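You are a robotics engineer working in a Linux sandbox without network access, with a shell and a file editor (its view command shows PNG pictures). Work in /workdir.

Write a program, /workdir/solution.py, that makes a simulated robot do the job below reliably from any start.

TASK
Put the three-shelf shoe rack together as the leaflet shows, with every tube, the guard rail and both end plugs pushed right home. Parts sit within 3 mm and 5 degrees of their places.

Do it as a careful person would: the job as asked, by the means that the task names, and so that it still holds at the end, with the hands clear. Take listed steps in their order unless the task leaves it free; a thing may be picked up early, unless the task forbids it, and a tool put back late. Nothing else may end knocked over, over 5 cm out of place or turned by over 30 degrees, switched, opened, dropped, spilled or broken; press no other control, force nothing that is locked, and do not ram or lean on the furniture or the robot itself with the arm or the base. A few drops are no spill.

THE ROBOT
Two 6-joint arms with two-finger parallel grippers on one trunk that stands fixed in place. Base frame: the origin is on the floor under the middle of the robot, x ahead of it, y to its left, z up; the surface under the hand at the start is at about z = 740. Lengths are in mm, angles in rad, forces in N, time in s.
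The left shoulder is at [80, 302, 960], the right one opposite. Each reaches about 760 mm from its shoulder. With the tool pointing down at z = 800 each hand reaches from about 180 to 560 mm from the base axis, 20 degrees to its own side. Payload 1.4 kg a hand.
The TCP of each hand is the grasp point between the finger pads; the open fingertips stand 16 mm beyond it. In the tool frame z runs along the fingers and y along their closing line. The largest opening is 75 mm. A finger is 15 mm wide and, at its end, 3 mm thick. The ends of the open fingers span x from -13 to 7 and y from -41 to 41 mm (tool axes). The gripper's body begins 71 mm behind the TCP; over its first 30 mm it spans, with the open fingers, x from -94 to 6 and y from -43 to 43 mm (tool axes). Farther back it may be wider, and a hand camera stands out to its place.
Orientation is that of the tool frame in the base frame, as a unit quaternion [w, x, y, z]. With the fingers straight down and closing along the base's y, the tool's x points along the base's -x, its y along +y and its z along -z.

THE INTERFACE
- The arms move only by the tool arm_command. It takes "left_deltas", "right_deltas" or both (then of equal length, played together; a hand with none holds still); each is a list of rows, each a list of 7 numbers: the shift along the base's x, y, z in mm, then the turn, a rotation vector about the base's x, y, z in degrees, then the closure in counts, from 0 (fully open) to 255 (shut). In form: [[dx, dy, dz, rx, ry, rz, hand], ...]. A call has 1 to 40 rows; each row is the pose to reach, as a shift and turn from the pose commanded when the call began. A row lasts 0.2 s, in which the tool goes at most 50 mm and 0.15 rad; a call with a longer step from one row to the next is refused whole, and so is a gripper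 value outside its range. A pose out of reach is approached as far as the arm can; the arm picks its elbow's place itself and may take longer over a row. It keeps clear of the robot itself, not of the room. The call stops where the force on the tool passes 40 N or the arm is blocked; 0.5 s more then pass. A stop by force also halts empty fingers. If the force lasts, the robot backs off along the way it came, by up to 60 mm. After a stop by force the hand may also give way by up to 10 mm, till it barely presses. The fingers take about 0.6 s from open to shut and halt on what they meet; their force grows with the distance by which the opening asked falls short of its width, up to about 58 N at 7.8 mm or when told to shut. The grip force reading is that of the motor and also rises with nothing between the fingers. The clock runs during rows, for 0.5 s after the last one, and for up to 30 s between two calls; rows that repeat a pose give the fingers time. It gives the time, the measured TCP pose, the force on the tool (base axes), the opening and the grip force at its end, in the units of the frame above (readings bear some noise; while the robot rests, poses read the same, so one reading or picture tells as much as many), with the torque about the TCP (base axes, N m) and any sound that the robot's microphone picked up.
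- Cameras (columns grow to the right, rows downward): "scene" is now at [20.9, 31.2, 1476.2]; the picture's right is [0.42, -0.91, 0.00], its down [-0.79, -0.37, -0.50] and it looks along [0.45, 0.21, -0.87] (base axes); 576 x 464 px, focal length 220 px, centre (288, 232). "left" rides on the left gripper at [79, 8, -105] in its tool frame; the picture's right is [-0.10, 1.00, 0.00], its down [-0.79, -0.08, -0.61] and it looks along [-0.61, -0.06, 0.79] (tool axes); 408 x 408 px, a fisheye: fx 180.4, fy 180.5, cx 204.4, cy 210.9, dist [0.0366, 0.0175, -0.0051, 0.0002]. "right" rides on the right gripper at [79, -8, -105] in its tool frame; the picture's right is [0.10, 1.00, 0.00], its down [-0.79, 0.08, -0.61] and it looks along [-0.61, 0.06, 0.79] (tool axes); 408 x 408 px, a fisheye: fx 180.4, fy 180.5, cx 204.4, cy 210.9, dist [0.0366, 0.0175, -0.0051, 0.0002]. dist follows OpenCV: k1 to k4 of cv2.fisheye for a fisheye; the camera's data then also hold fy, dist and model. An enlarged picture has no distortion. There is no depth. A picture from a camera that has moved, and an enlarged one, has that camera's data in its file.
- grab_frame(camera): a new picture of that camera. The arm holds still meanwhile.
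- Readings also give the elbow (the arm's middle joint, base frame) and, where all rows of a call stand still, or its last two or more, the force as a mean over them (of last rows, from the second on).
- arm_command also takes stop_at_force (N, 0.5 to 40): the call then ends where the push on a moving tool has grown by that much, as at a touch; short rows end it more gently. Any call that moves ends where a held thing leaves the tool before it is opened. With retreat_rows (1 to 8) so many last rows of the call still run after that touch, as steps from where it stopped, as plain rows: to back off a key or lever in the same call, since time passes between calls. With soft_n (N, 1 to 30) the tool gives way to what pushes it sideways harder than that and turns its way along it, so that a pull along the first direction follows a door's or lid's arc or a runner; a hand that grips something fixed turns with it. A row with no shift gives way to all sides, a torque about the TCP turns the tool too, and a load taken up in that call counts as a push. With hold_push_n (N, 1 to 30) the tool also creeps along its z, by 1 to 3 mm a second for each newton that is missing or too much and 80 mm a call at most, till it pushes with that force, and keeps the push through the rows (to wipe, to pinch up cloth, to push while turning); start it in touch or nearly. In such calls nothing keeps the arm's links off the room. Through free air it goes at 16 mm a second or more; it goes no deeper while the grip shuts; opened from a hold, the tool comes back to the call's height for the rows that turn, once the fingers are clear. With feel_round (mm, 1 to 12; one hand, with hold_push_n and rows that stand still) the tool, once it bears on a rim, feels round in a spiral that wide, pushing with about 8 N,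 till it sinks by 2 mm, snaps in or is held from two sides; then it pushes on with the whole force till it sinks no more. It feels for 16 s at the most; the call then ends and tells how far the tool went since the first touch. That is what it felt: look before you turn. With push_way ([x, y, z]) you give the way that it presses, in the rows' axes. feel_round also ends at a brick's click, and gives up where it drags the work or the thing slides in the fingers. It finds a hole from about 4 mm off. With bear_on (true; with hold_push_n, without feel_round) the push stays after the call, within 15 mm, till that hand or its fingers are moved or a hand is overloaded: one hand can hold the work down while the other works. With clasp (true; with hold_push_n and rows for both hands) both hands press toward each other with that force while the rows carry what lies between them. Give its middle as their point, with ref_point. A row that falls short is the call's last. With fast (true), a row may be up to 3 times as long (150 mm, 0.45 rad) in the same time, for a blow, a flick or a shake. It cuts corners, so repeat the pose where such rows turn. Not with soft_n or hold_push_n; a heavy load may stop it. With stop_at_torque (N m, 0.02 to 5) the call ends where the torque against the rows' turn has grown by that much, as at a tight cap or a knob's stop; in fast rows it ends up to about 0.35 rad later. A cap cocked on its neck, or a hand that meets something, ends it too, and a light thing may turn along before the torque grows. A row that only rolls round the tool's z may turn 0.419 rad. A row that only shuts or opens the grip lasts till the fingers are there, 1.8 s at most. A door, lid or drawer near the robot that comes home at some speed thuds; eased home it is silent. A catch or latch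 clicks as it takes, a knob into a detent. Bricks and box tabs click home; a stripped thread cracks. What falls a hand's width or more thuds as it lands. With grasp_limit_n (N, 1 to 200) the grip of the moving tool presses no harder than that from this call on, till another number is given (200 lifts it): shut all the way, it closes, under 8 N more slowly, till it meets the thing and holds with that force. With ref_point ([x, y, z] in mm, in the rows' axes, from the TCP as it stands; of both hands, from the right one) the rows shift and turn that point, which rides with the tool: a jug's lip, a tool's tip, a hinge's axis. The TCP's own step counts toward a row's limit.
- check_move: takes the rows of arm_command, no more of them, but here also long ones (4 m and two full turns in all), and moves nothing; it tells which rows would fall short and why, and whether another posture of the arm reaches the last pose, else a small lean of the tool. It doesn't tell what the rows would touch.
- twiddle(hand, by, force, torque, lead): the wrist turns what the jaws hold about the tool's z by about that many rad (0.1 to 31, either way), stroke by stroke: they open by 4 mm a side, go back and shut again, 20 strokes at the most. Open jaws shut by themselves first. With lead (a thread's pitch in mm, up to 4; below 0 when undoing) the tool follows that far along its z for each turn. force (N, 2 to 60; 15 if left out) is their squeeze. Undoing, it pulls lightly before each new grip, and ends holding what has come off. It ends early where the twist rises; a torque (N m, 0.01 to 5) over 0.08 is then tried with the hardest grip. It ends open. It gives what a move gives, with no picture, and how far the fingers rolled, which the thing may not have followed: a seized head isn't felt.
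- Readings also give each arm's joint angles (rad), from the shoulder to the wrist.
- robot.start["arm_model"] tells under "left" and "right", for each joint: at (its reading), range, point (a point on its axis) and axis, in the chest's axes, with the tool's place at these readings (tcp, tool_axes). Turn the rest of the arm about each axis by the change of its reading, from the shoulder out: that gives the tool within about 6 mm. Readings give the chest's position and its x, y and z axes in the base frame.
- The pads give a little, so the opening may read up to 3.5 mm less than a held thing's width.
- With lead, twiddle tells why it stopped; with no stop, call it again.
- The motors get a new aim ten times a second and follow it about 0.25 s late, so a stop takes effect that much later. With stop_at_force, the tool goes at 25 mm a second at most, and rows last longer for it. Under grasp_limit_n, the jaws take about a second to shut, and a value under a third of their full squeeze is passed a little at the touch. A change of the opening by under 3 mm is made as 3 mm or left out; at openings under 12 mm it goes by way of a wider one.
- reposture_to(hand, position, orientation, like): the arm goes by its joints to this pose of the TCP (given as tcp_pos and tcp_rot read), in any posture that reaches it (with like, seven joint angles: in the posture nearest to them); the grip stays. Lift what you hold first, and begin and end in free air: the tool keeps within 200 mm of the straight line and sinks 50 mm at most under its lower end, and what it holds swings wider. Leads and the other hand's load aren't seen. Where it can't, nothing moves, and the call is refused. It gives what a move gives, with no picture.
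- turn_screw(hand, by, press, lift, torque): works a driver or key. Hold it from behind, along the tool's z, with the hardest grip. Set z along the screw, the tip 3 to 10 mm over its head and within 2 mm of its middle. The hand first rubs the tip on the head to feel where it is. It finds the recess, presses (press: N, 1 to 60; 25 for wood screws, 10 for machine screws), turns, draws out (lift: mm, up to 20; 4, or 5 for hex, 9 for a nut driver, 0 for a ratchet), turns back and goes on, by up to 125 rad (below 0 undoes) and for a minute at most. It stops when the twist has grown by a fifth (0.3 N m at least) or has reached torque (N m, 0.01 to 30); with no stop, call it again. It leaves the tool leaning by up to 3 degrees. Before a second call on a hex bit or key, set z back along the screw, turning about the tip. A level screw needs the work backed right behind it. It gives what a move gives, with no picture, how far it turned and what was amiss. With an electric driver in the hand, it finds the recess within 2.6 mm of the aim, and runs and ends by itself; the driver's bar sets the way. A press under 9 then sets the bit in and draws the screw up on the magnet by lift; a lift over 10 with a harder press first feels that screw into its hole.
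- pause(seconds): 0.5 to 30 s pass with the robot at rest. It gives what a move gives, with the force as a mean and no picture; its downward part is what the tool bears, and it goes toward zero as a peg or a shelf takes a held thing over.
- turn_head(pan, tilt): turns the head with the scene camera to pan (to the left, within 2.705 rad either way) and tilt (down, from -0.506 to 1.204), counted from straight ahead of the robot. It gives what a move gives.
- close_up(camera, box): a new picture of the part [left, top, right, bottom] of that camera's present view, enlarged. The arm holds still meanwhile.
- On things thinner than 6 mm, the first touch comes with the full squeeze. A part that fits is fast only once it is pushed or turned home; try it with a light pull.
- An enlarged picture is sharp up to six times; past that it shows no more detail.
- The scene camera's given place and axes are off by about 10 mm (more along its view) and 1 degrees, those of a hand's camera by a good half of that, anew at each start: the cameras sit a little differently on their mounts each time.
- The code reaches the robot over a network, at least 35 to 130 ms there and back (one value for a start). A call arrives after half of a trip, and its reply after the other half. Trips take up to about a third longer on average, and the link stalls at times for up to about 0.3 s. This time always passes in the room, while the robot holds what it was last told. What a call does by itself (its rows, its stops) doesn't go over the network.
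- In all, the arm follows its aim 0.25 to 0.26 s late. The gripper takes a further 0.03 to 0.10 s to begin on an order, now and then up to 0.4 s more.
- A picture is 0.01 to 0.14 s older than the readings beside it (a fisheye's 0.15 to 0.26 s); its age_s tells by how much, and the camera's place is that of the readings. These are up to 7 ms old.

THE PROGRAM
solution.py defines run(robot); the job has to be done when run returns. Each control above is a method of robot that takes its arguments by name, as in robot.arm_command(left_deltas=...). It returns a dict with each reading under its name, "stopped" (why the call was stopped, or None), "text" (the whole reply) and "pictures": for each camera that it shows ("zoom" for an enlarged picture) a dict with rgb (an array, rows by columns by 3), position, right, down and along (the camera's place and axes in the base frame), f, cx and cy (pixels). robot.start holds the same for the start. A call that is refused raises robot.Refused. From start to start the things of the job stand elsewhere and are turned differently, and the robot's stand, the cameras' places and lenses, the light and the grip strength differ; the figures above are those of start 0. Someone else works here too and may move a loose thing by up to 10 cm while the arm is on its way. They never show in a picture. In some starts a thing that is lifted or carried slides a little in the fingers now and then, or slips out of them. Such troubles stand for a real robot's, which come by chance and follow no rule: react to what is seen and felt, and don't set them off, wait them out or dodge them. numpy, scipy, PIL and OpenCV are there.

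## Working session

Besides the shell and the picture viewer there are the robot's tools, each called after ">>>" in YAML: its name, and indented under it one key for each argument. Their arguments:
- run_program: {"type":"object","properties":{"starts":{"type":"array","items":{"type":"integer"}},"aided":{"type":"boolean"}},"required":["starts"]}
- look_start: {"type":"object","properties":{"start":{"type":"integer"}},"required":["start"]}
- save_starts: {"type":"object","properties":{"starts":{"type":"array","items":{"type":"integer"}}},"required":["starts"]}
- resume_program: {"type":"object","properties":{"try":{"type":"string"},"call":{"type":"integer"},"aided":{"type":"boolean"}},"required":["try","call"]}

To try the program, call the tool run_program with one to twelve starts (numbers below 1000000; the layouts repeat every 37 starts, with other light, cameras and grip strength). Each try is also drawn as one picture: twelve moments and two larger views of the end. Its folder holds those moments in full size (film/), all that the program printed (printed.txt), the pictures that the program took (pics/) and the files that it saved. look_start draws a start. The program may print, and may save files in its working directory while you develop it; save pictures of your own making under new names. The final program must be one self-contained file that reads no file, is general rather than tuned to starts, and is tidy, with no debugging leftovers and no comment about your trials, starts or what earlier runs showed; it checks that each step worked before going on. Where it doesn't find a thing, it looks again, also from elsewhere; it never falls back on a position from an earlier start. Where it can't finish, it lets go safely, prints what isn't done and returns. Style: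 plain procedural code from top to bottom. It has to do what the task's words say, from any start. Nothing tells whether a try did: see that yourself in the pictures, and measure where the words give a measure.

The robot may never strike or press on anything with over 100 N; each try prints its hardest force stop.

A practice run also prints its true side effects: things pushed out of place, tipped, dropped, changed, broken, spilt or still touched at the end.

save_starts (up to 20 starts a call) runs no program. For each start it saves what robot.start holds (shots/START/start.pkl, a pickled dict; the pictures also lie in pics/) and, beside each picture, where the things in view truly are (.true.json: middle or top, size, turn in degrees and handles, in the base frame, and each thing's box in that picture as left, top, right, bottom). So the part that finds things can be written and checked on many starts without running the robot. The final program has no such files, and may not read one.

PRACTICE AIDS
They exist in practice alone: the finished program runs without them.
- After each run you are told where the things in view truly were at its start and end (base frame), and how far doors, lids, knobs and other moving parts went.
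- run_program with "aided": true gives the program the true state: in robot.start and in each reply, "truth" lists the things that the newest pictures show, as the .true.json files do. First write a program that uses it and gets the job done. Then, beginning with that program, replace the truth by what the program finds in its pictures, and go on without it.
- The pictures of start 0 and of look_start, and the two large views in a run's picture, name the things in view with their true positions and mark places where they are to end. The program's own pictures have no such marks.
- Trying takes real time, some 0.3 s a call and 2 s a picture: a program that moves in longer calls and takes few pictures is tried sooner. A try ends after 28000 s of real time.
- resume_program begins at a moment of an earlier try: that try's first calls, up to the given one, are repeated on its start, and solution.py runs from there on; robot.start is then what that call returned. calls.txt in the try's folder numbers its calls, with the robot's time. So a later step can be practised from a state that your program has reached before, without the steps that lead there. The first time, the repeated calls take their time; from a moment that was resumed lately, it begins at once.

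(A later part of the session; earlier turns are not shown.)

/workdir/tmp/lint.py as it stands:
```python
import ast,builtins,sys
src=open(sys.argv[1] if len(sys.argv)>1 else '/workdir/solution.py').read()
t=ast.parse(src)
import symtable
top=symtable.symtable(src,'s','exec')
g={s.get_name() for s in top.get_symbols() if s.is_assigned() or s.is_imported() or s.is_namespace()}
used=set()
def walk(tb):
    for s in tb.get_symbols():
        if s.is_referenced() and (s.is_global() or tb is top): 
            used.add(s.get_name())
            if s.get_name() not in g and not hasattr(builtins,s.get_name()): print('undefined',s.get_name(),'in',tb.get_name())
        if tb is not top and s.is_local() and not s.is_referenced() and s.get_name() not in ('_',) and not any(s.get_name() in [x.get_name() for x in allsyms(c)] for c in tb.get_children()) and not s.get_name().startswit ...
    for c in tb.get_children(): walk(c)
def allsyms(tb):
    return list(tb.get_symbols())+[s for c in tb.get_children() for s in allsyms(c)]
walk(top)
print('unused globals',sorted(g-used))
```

```bash
cd /workdir && wc -l src/*.py solution.py && cat build.py && grep -n "# DEV" src/*.py | wc -l && python3 tmp/lint.py
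```

```text
   245 src/core.py
    85 src/dev.py
   365 src/move.py
   325 src/parts.py
   280 src/see.py
   134 src/shelves.py
  1353 src/steps.py
  2789 solution.py
  5576 total
import sys,os
parts=['core','move','see','shelves','parts','steps']
txt=''.join(open(f'/workdir/src/{p}.py').read() for p in parts if os.path.exists(f'/workdir/src/{p}.py'))
txt=txt.replace('def run(robot)','def job(robot)')+open('/workdir/src/dev.py').read()
txt+=open(sys.argv[1]).read() if len(sys.argv)>1 else '\ndef main(robot): job(robot)\n'
open('/workdir/solution.py','w').write(txt)
compile(txt,'solution.py','exec')
95
unused local axes in own_weight
unused local centres in own_weight
unused local weights in own_weight
unused local hand in paced
unused local path in paced
unused local skip in clearance
unused local inward in detours
unused local skip in in_sight
unused local way in draw_away
unused local x in lambda
unused local x in lambda
unused local x in lambda
unused local x in lambda
unused local skip in unhidden
unused local seen in see_mouth
unused local allowed in find_tubes
unused local x0 in find_plugs
unused local x1 in find_plugs
unused local y0 in find_plugs
unused local y1 in find_plugs
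unused local kind in named
unused local R in park
unused local x0 in board_pictures
unused local x1 in board_pictures
unused local y in board_pictures
unused local sd in learn_arms
unused local point in press_on
unused local heading in meeting_place
unused local rest in hand_over
unused local spare in hand_over
unused local hold in tube_seating
unused local out in tube_seating
unused local view in tube_seating
unused local skip in see_standing_panel
unused local wanted in plan_panel
unused local grips in plan_panel
unused local down in see_wall
unused local T in giving_grips
unused local least in giving_grips
unused local tip in push_shelf_out
unused local grips in fetch_shelf
unused local rate_placing in fetch_shelf
unused local side in fetch_shelf
unused local along in fetch_shelf
unused local middle in slide_board
unused local pitch in plug_seating
unused local out in plug_seating
unused local view in plug_seating
unused local name in truth
unused globals ['_copy', 'go_on', 'knobs', 'run', 'tr', 'trt']
```

```bash
cd /workdir && cat src/steps.py | sed -n 1,520p
```

```text
# ---------------------------------------------------------------- what stands where

PITCH, SOCKET_DEPTH = 167.0, 18.0
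TABLE_Z, WALL_Y = 740.0, -460.0
RAIL_FROM_PANEL = shift(-125, 38, RAIL_HEIGHT + 2 - PANEL_HEIGHT)
BOARD_SLIDE = 35.0


def map_things():
    """Rebuild the boxes that the arms keep clear of."""
    S['boxes'] = {}
    block('table', (100, -900, 600), (1400, 1400, TABLE_Z))
    block('pole', (-60, -45, 0), (30, 45, 1600))
    block('room', (-400, -900, 0), (1400, WALL_Y, 1600))
    x0, x1, y0, y1 = S['work']
    block('beyond', (x1, -900, 0), (1400, 1400, 1500))
    block('right of the work', (x0, -900, 0), (1400, y0, 865))
    x0, x1, y0, y1 = S['board']
    block('board', (x0 + 42, y0, 0), (x1, y1 - 6, BOARD_Z + 27))
    for kind in ('loose', 'rack'):
        for k, T in enumerate(S[kind]):
            box((kind, k), T @ shift(z=-19), (HALF_LENGTH + 8, HALF_WIDTH + 8, 19))
    for k, T in enumerate(S['tubes']):
        box(('tube', k), T @ shift(z=-TUBE_LENGTH / 2), (5, 5, TUBE_LENGTH / 2))
    for k, T in enumerate(S['panels']):
        box(('panel', k), T @ shift(z=-PANEL_HEIGHT / 2), (HALF_WIDTH + 8, 8, PANEL_HEIGHT / 2))
    for T in (S['rail'], S['guard']):
        if T is not None:
            box('rail', T @ shift(z=-35), (HALF_LENGTH + 15, 5, 40))
    for level, k in S['posts']:
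        box(('post', level, k), post_top(level, k) @ shift(z=-TUBE_LENGTH / 2), (5, 5, TUBE_LENGTH / 2))
    for level, end in S['walls']:
        box(('wall', level, end), S['rack'][level] @ shift(end * HALF_LENGTH, 0, PANEL_HEIGHT / 2), (8, HALF_WIDTH + 8, PANEL_HEIGHT / 2))


def named(kind):
    return [name for name in S['boxes'] if name[0] == kind]


def socket(level, k):
    return put(S['rack'][level], SOCKETS[k])


def ends_from_right(level):
    return sorted((-1, 1), key=lambda end: end * S['rack'][level][1, 0])


def end_sockets(level, end):
    """The near and the far socket at one end of a shelf."""
    return sorted((k for k in range(4) if SOCKETS[k, 0] * end > 0), key=lambda k: socket(level, k)[0])


def post_top(level, k):
    return shift(*socket(level, k) + (TUBE_LENGTH - SOCKET_DEPTH) * UP)


def radial(hand, heading, radius, z, pitch, yaw=0.0, roll=0.0):
    """Tool pose given round the arm's foot."""
    a = np.radians(heading)
    p = np.r_[S[hand]['point'][0][:2] + radius * np.array([np.cos(a), np.sin(a)]), z]
    return tool(p, heading + yaw, pitch, roll)


def park(hand):
    """Take a hand out of the scene camera's way. What it holds stays as upright as it is."""
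    heading, arm = 80 if hand == 'left' else 0, S[hand]
    target = radial(hand, 100, 450, 1030, 45) if hand == 'left' else radial(hand, heading, 185, 1120, 35)
    if arm['held']:
        R = turn([0, 0, np.radians(heading) - np.arctan2(*where(hand)[1::-1, 2])]) @ where(hand)[:3, :3]
        options = [(0, rigid(R, radial(hand, heading, radius, z, 0)[:3, 3])) for radius in (270, 360, 450) for z in (1060, 1140)]
        target = easiest(options, lambda G, least: ease(hand, [G], arm['gap'], arm['held'], least=least), -99)[0]
    if np.abs(reach(hand, target) - arm['q']).max() > 0.05:
        travel(hand, target)


def board_pictures():
    park('left')
    x0, x1, y0, y1 = S['board']
    return [close_view('scene', [[x, y + dy, z] for x in (x0, x1) for dy in (-75, 75) for z in (760, 916)], 0)
            for y in np.linspace(y0 + 60, y1 - 60, 4)]


def in_hand(part):
    return sum(bool(S[hand]['held']) and S[hand]['held']['own'][2] is part[2] for hand in ('left', 'right'))


def off_rack(point):
    return (np.abs(put(inv(S['rack'][0]), point)[:2]) > [HALF_LENGTH + 15, HALF_WIDTH + 15]).any()


def look_at_board():
    """Find the tubes and the panels that are still to be used."""
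    pictures = board_pictures()
    S['tubes'] = find_tubes(pictures, 8 - len(S['posts']) - in_hand(TUBE_LOAD), lambda p: off_rack(p) and p[0] < S['board'][1] + 110)
    S['panels'] = find_panels(pictures, 4 - len(S['walls']) - in_hand(PANEL_LOAD))


def misses_at(T):
    """How often a grip has failed at this place."""
    return sum(np.linalg.norm(T[:3, 3] - p) < 12 for p in S['missed'])


def survey_table():
    """Find the shelves and the parts on the board. Says whether all were found."""
    shelves = survey_shelves()
    if shelves is None:
        return False
    right, middle, left = shelves
    S.update(rack=[middle], loose=[left, right], spare=left, posts=[], walls=[], rail=None, guard=None, plugs=[], caps=[], missed=[])
    corners = [put(T, SOCKETS) for T in shelves]
    S['work'] = corners[0][:, 0].min() - 60, np.vstack(corners)[:, 0].max() + 90, corners[0][:, 1].min() - 45, corners[2][:, 1].max()
    S['board'] = corners[1][:, 0].min() - 250, corners[1][:, 0].min() - 25, corners[0][:, 1].max() + 80, corners[2][:, 1].min() - 20
    look_at_board()
    if len(S['tubes']) < 8 or len(S['panels']) < 4:
        return False
    points = np.vstack([T[:3, 3] for T in S['tubes']] + [put(T, [side * HALF_WIDTH, 0, 0]) for T in S['panels'] for side in (-1, 1)])
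    low, high = points.min(0), points.max(0)
    S['rail'] = min(S['panels'], key=lambda T: T[0, 3]) @ RAIL_FROM_PANEL
    S['holders'] = [T[:2, 3] for T in S['tubes']]
    S['board'] = np.array([S['rail'][0, 3] - 15, high[0] + 10, low[1] - 25, high[1] + 15])
    S['slide'] = BOARD_SLIDE * (S['rail'][0, 3] < PLATE_EDGE + 45)
    map_things()
    return True


def learn_arms():
    """Show each hand's camera the shelves from several postures."""
    middle, left, right = [T @ PRINT_FACE for T in S['rack'] + S['loose']]
    ahead = 0.4 * (middle[0, 3] - 595)
    views = dict(
        left=[(50, 380, 1030, 70, 0, 0, [left, middle]), (35, 520, 1020, 45, 25, -25, [left, middle]),
              (20, 400, 1050, 70, -40, 25, [middle, left]), (0, 520, 1010, 35, 0, 0, [middle, left]),
              (-10, 330, 1030, 60, 35, 30, [middle, left]), (-25, 520, 1000, 50, -30, -30, [right, middle]),
              (-45, 380, 1020, 72, 25, 0, [right, middle]), (-10, 400, 1060, 45, 0, -45, [middle, right])],
        right=[(25, 380, 1030, 70, 0, 0, [right, middle]), (35, 520, 1030, 45, 25, -25, [middle, right]),
               (45, 400, 1040, 70, -40, 25, [right, middle]), (15, 450, 1010, 45, 40, 30, [right, middle]),
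               (30, 300, 1000, 50, 0, -35, [right, middle])])
    for hand in ('right', 'left'):
        for k, (heading, radius, z, pitch, yaw, roll, faces) in enumerate(views[hand]):
            travel(hand, radial(hand, heading, radius + ahead, z, pitch, yaw, roll))
            locate_hand(hand, faces, rough=k < 4)
        park(hand)
    for hand in ('left', 'right'):  # DEV
        x, sd = S[hand]['x'], np.sqrt(np.diag(S[hand]['cov']))  # DEV
        note(hand, 'off', np.degrees(x[OFFSET]), 'mount', x[MOUNT][:3], np.degrees(x[MOUNT][3:]), 'foot', x[FOOT][:3], np.degrees(x[FOOT][3:]))  # DEV


def get_ready():
    """Find all parts, turning the head anew if need be, and learn where the hands truly are."""
    block('not yet seen', (120, -900, 0), (1400, 1400, 920))
    block('room', (-400, -900, 0), (1400, WALL_Y, 1600))
    for hand in ('right', 'left'):
        park(hand)
    for pan, tilt in ((0.42, 0.9), (0.47, 0.95), (0.36, 0.86), (0.52, 0.88), (0.3, 0.97)):
        call('turn_head', pan=pan, tilt=tilt)
        S['scene'] = camera_pose(whole_view('scene'))
        if survey_table():
            return learn_arms()
    raise Failed('not all parts are to be seen')


# ---------------------------------------------------------------- gripping

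def grip(hand, T, G, start, opening, width, check):
    """Go from the tool pose `start` straight to G, on the part at T, and shut the fingers on that width."""
    S['missed'].append(T[:3, 3])
    fingers(hand, opening, 2)
    travel(hand, start)
    if not check():
        raise Failed('a part is no longer where it was')
    settle(hand, start, within=(1.2, 3))
    line(hand, G, 10, touch=True)
    if np.linalg.norm(where(hand)[:3, 3] - G[:3, 3]) < 7:
        settle(hand, G, within=(1.0, 1.2), tries=2)
        if width[0] < fingers(hand, 0) < width[1]:
            return S['missed'].pop()
    note('grip failed', S[hand]['gap'], where(hand)[:3, 3] - G[:3, 3])  # DEV
    fingers(hand, opening)
    line(hand, start, 15)
    raise Failed('the fingers do not get hold of a part')


def let_go(hand, opening):
    S[hand]['held'] = None
    fingers(hand, opening)


def put_down(hand):
    """Leave what the hand holds at a place where it rests safely."""
    arm = S[hand]
    T, _ = easiest([(0, T) for T in arm['held']['rests']],
                   lambda T, least: ease(hand, [tool_for(hand, T), tool_for(hand, shift(z=45) @ T)], 26, least=least), -99)
    travel(hand, tool_for(hand, shift(z=45) @ T), 22)
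    settle(hand, tool_for(hand, shift(z=32) @ T))
    line(hand, tool_for(hand, T), 4, touch=True)
    let_go(hand, 28)
    back_off(hand)


FINGER_CORNER = np.array([7.0, 0, 16])


def corner_at(point, heading, pitch):
    """Tool pose with the fingers' lowest corner at a point."""
    return tool(point, heading, pitch) @ shift(*-FINGER_CORNER)


def press_on(point, force):
    """Push down on a point of the rack with the left hand's shut fingers."""
    options = [(abs(pitch - 50) / 300 + abs(yaw) / 300, corner_at(point, bearing('left', point) + yaw, pitch))
               for pitch in range(10, 81, 10) for yaw in range(-48, 49, 16)]
    G, _ = easiest(options, lambda G, least: ease('left', [G, shift(z=20) @ G], 0, skip=[*named('rack'), *named('post'), *named('wall'), 'rail'], least=least), -0.3)
    if G is None:
        raise Failed('a place to press on is out of reach')
    fingers('left', 0)
    travel('left', shift(z=20) @ G)
    line('left', shift(z=-3) @ G, 4, touch=True)
    press('left', -force * UP, FINGER_CORNER)
    rise('left', 30, 10)


def meeting_place(giving, taking, approach, part, opening, least):
    """Pose of a part at which the right hand can offer it and the left one take it, coming from `approach`, and its worth."""
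    held = load(inv(giving), *part)

    def rate(T, least):
        worth = ease('right', [T @ giving, T @ giving @ shift(z=-40)], opening, held, ['other arm'], least, NOTHING)
        if worth > least:
            other = balls('right', joints_for('right', T @ giving, 2)[0], opening, None)
            worth = min(worth, ease('left', [T @ taking, T @ approach], opening, least=least, other=other))
        return worth

    heading = np.arctan2(taking[1, 2], taking[0, 2])
    options = [(abs(yaw + 10) / 300 + abs(y) / 1500 + abs(z - 1000) / 1500 + abs(x - 320) / 1500,
                flat(x, y, z, np.radians(yaw) - heading) @ shift(*-taking[:3, 3]))
               for x in range(240, 441, 20) for y in range(-60, 101, 20) for z in (920, 940, 980, 1020, 1060) for yaw in (-55, -40, -25, -10, -3, 5, 20)]
    return easiest(options, rate, least)


def plan_hand_over(givings, takings, part, opening):
    """The best of some grips of the right hand and of the left one (each with its approach), and where they meet."""
    best, least = None, -0.2
    for giving, (taking, approach) in itertools.product(givings, takings):
        meeting, least = meeting_place(giving, taking, approach, part, opening, least)
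        if meeting is not None:
            best = giving, (meeting, taking, approach)
    if best is None:
        raise Failed('the hands find no place to meet')
    note('meeting', best[0][:3, 3], best[1][1][:3, 3], (best[1][0] @ best[1][1])[:3, 3], np.degrees(yaw_of(best[1][0])), least)  # DEV
    return best


def hand_over(meeting, taking, approach, opening, width, see, rest):
    """Pass what the right hand holds to the left one, which comes from `approach` and grips at `taking` (in the part's frame)."""
    travel('right', tool_for('right', meeting), 22)
    fingers('left', opening, 2)
    for _ in range(3):
        see('right')
        T = held_at('right')
        travel('left', T @ approach)
        settle('left', T @ approach, within=(1.2, 2))
        line('left', T @ taking, 8, touch=True)
        e = settle('left', T @ taking, within=(1.0, 1.2), tries=2)
        note('taking', e)  # DEV
        if width[0] < fingers('left', 0) < width[1]:
            spare = S['spare'][:2, 3]
            take_up('left', T, S['right']['held']['own'], [flat(*spare, TABLE_Z, yaw) @ rest for yaw in np.radians(range(0, 360, 15))])
            let_go('right', opening)
            back_off('right', 40, 12)
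            return park('right')
        fingers('left', opening)
        line('left', T @ approach, 12)
        park('left')
    raise Failed('the left hand does not get hold of the part')


# ---------------------------------------------------------------- the base shelf

SHELF_LOAD = 1.6, np.array([0, 0, -15.0]), np.insert(grid(-201, 201, -103, 103, 33.5, -19).reshape(-1, 3), 3, 19, axis=1)
BAR_WIDTH = (10.0, 16.0)


def bar_grip(end, side, along, pitch):
    """Tool pose on an end bar, in the shelf's frame."""
    return tool([end * HALF_LENGTH, side * along, -7], 90 * side, pitch)


def find_shelf_near(old):
    """Pose of a level shelf that was last seen at `old`."""
    new = see_shelf_on(old, old[2, 3])
    if new is None:
        park('left')
        for guess in search_print(whole_view('scene'), old[2, 3], old)[:1]:
            new = see_shelf_on(guess, old[2, 3], rough=True)
    if new is None:
        raise Failed('a shelf is not to be seen')
    return levelled(new)


def see_rack():
    """Bring the rack's pose up to date from its uppermost shelf. Says how far it has moved."""
    old = S['rack'][-1]
    new = find_shelf_near(old)
    S['rack'] = [new @ inv(old) @ T for T in S['rack']]
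    map_things()
    return np.linalg.norm(put(new, SOCKETS) - put(old, SOCKETS), axis=1).max()


def base_place():
    """Where the base shelf has to lie for the left hand to reach all round the rack, or None if it lies there."""
    T, foot = S['rack'][0], S['left']['point'][0] + S['left']['x'][FOOT][:3]
    far = np.linalg.norm((put(T, SOCKETS) - foot)[:, :2], axis=1).max()
    beside = max([put(L, SOCKETS)[:, 1].max() for L in S['loose'] if L[1, 3] < T[1, 3]], default=-1e3)
    y = max(foot[1], beside + HALF_LENGTH + 30)
    x = max(S['board'][1] + 1.5 * S['slide'] + HALF_WIDTH + 20, min(T[0, 3], foot[0] + 512))
    place = flat(x, y, RIM_Z, np.copysign(np.pi / 2, yaw_of(T)))
    too_far = far > max(655, np.linalg.norm((put(place, SOCKETS) - foot)[:, :2], axis=1).max() + 6)
    return place if too_far or T[1, 3] > y + 15 or T[0, 3] < x - 9 else None


def plan_base(T, place):
    """Grip on the base shelf, and the poses through which it is drawn to `place`, or part of the way there."""
    def rate(option, least):
        G, way = option
        return min(ease('left', [T @ G, shift(z=40) @ T @ G], 28, skip=[('rack', 0), 'table'], least=least),
                   ease('left', [pose @ G for pose in way], 20, skip=[('rack', 0), 'table'], least=least))

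    ways = [(1 - share, [flat(T[0, 3], goal[1, 3], RIM_Z, yaw_of(goal)), goal]) for share in (1, 0.7, 0.4) for goal in [blend(T, place, share)]]
    best, worth = easiest([(cost + abs(along) / 500, (bar_grip(end, np.sign(T[0, 1]), along, pitch), way)) for cost, way in ways
                           for end in (-1, 1) for along in range(-84, 40, 12) for pitch in range(35, 66, 5)], rate, -0.8)
    if best is None:
        raise Failed('no grip on the base shelf is within reach')
    note('base', T[:2, 3], place[:2, 3], best[1][1][:2, 3], 'grip', best[0][:2, 3], np.degrees(np.arcsin(-best[0][2, 2])), worth)  # DEV
    return best


def bring_base_near():
    if S['left']['held']:
        let_go('left', 20)
        rise('left', 45, 15)
    for _ in range(5):
        see_rack()
        T, place = S['rack'][0], base_place()
        if place is None:
            return
        G, way = plan_base(T, place)
        grip('left', T, T @ G, shift(z=40) @ T @ G, 28, BAR_WIDTH, lambda: see_rack() < 3)
        take_up('left', T, SHELF_LOAD)
        for pose in (T, *way):
            line('left', tool_for('left', shift(z=6) @ pose), 12)
        S['left']['held']['weight'] = 0
        line('left', tool_for('left', way[-1]), 6, touch=True)
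        let_go('left', 20)
        S['rack'] = way[-1:]
        map_things()
        rise('left', 45, 15)
    raise Failed('the base shelf does not come within reach')


# ---------------------------------------------------------------- the tubes

TUBE_LOAD = 0.2, np.array([0, 0, -80.0]), np.insert(np.linspace([0, 0, -5], [0, 0, -160], 12), 3, 6, axis=1)
TUBE_TIP = np.array([0, 0, -TUBE_LENGTH])
TUBE_WIDTH = (7.0, 10.5)


def beside_socket(level, k):
    """Shift from a seated part to a place outside the socket, where the cameras see both its tip and the rim."""
    back = (S['left']['point'][0] - socket(level, k)) * [1, 1, 0]
    nearer = unit(back) * np.clip(np.linalg.norm(back) - 680, 0, 10)
    return shift(*np.sign(SOCKETS[k, 0]) * 20 * S['rack'][level][:3, 0] + nearer + (SOCKET_DEPTH + 12) * UP)


def turned_to(T, hold, heading):
    """Tool pose on an upright part at T. `hold` is the tool's pose in that part's frame, which is turned to this heading."""
    return flat(*T[:3, 3], np.radians(heading) - np.arctan2(hold[1, 2], hold[0, 2])) @ hold


def tube_seating(level, k, hold, least):
    """Best tool pose that seats a tube in socket k, with the tool at `hold` in the tube's frame, and its worth."""
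    mouth = socket(level, k)
    out, view = bearing('left', mouth), np.degrees(np.arctan2(*(mouth - S['scene'][:3, 3])[1::-1]))

    def rate(G, least):
        hover = beside_socket(level, k) @ G
        sight = 0.6 + 0.4 * max(-1.2, in_sight('left', hover, mouth, [('rack', level), 'board']))
        return min(ease('left', [hover, G, G @ shift(z=-45)], 24, least=least), 1) * sight if sight > least else -9

    return easiest([(abs(yaw) / 300 + max(0, 30 - abs(out + yaw - view)) / 60, turned_to(post_top(level, k), hold, out + yaw))
                    for yaw in (0, -12, 12, -24, 24, -40, 40, 55)], rate, least)


def plan_tube(level, k):
    """Which tube to take for socket k, with what tool pose, and how far under its top."""
    order = [(T[0, 3] if level else -T[1, 3]) for T in S['tubes']]
    plans = {}

    def rate_pick(option, least):
        n, G, depth = option
        return ease('left', [G, shift(z=depth + 24) @ G, shift(z=TUBE_LENGTH + 20) @ G], 24, skip=[('tube', n)], least=least)

    def rate(option, least):
        depth, pitch, short = option
        hold = tool(-depth * UP, 0, pitch) @ shift(z=-short)
        place, placing = tube_seating(level, k, hold, least)
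        if place is None:
            return -9
        picks = [(abs(yaw) / 400 + (order[n] - min(order)) / 250 + 0.3 * misses_at(T), (n, turned_to(T, hold, bearing('left', T[:3, 3]) + yaw), depth))
                 for n, T in enumerate(S['tubes']) for yaw in (0, -15, 15, -30, 30, -45, 45, -60, 60)]
        plans[option], picking = easiest(picks, rate_pick, least)
        return min(placing, picking) if plans[option] else -9

    best, worth = easiest([(abs(pitch - 50) / 300 + (depth - 32) / 300 + short / 28, (depth, pitch, short)) for depth in (32, 45, 53, 60, 70)
                           for pitch in range(5, 70, 5) for short in (0, 7)], rate, -0.8)
    note('plan tube', level, k, best, worth)  # DEV
    if best is None:
        raise Failed('no tube is found that can be brought to a socket')
    return plans[best]


def rod_is_there(T, radius, skip):
    """Check a standing tube or sleeve (its top at T) with the hand's camera, and let the arm learn from it."""
    picture = close_view('left', put(T, [[0, 0, 6], [0, 0, -55]]), 14)
    for doubt in (1.5, 3.5):
        belief = dict(T=T, cov=spread(doubt, [1.5, 1.5, 0.01]))
        if see_sides(belief, picture, [0, 0, -6], [0, 0, -60], radius, skip):
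            if see_end(belief, picture, np.zeros(3), UP, radius, skip) and np.linalg.norm(belief['T'][:3, 3] - T[:3, 3]) < 3:
                learn_point('left', picture, T[:3, 3], belief['T'][:3, 3])
            told('there', belief, T)  # DEV
            return True
    told('there', belief, T)  # DEV
    return False


def see_tube_over(level, k):
    """Measure the held tube against a socket, with the hand's camera and the scene camera."""
    T, mouth, skip = held_at('left'), socket(level, k), [('rack', level)]
    near = close_view('left', [mouth - 3 * UP, put(T, [0, 0, -115])], 14)
    far = close_view('scene', [mouth, put(T, [0, 0, -60])], 22)
    sight_mouth('left', near, mouth, SOCKET_MOUTH)
    beliefs = []
    for slid in (1, 2.5):
        belief = held_belief('left', slid * np.array([3, 2, 3]), [0.7, 2 * slid, 0.7])
        T = belief['T']  # DEV
        seen = [see_sides(belief, near, [0, 0, -155], [0, 0, -112], TUBE_RADIUS, skip),
                see_end(belief, near, TUBE_TIP, -UP, TUBE_RADIUS, skip, plain=True)]
        add_arm_doubt(belief, 'left')
        seen += [see_sides(belief, far, [0, 0, -155], [0, 0, -60], TUBE_RADIUS, skip),
                 see_end(belief, far, TUBE_TIP, -UP, TUBE_RADIUS, skip, plain=True)]
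        told('tube', belief, T, TUBE_TIP)  # DEV
        beliefs.append((sum(seen), belief))
        if seen[0] and seen[2] and (seen[1] or seen[3]):
            break
    seen_held('left', max(beliefs, key=lambda b: b[0])[1]['T'])
    held_truth('tube', [0, 0, -82.5])  # DEV


def upright_at(T, point, own=(0, 0, 0)):
    """The pose T, stood upright by the least turn and moved so that its own point lies at `point`."""
    T = rigid(turn(np.cross(T[:3, 2], UP)) @ T[:3, :3])
    return shift(*point - put(T, own)) @ T


def insert_tube(level, k):
    """Lower the held tube into socket k till it stands on the socket's floor."""
    for offset in ((0, 0), (0, 0), (3.5, 0), (-3.5, 0), (0, 3.5), (0, -3.5)):
        if see_rack() > 8:
            raise Failed('the rack has been moved')
        see_tube_over(level, k)
        mouth, tip = socket(level, k) + [*offset, 0], put(S['left']['held']['pose'], TUBE_TIP)
        at_mouth = tool_for('left', upright_at(held_at('left'), mouth, TUBE_TIP))
        height = put(where('left'), tip)[2] - mouth[2]
        if height < 6:
            rise('left', 10 - height, 8)
        line('left', shift(z=9) @ at_mouth, 6)
        e = settle('left', shift(z=6) @ at_mouth, tip)
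        line('left', shift(z=-14) @ at_mouth, 3.5, touch=True)
        depth = mouth[2] - put(where('left'), tip)[2]
        note('insert', e, put(where('left'), tip) - mouth)  # DEV
        if depth > 6:
            line('left', shift(z=-SOCKET_DEPTH - 1) @ at_mouth, 5, touch=True)
            bear_down('left', 12)
            depth = mouth[2] - put(where('left'), tip)[2]
            note('  deeper', put(where('left'), tip) - mouth)  # DEV
            if abs(depth - SOCKET_DEPTH) < 5.5:
                return
        line('left', shift(z=12) @ at_mouth, 8)
        line('left', beside_socket(level, k) @ shift(z=-SOCKET_DEPTH) @ at_mouth, 8)
    raise Failed('a tube does not go into its socket')


def take_tube(level, k):
    n, G, depth = plan_tube(level, k)
    T = S['tubes'][n]
    grip('left', T, G, shift(z=depth + 24) @ G, 24, TUBE_WIDTH, lambda: rod_is_there(T, TUBE_RADIUS, [('tube', n)]))
    del S['tubes'][n]
    take_up('left', T, TUBE_LOAD)
    line('left', shift(z=35) @ where('left'), 12)
    line('left', shift(z=TUBE_LENGTH + 20) @ G, 30)


def place_tube(level, k):
    if not S['left']['held']:
        take_tube(level, k)
    place, _ = tube_seating(level, k, inv(S['left']['held']['pose']), -1.5)
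    if place is None:
        put_down('left')
        raise Failed('a tube is held so that it cannot be seated')
    travel('left', beside_socket(level, k) @ place)
    insert_tube(level, k)
    line('left', shift(z=0.5) @ where('left'), 5, touch=True)
    let_go('left', 24)
    S['posts'].append((level, k))
    map_things()
    back_off('left')


def see_post(level, k):
```

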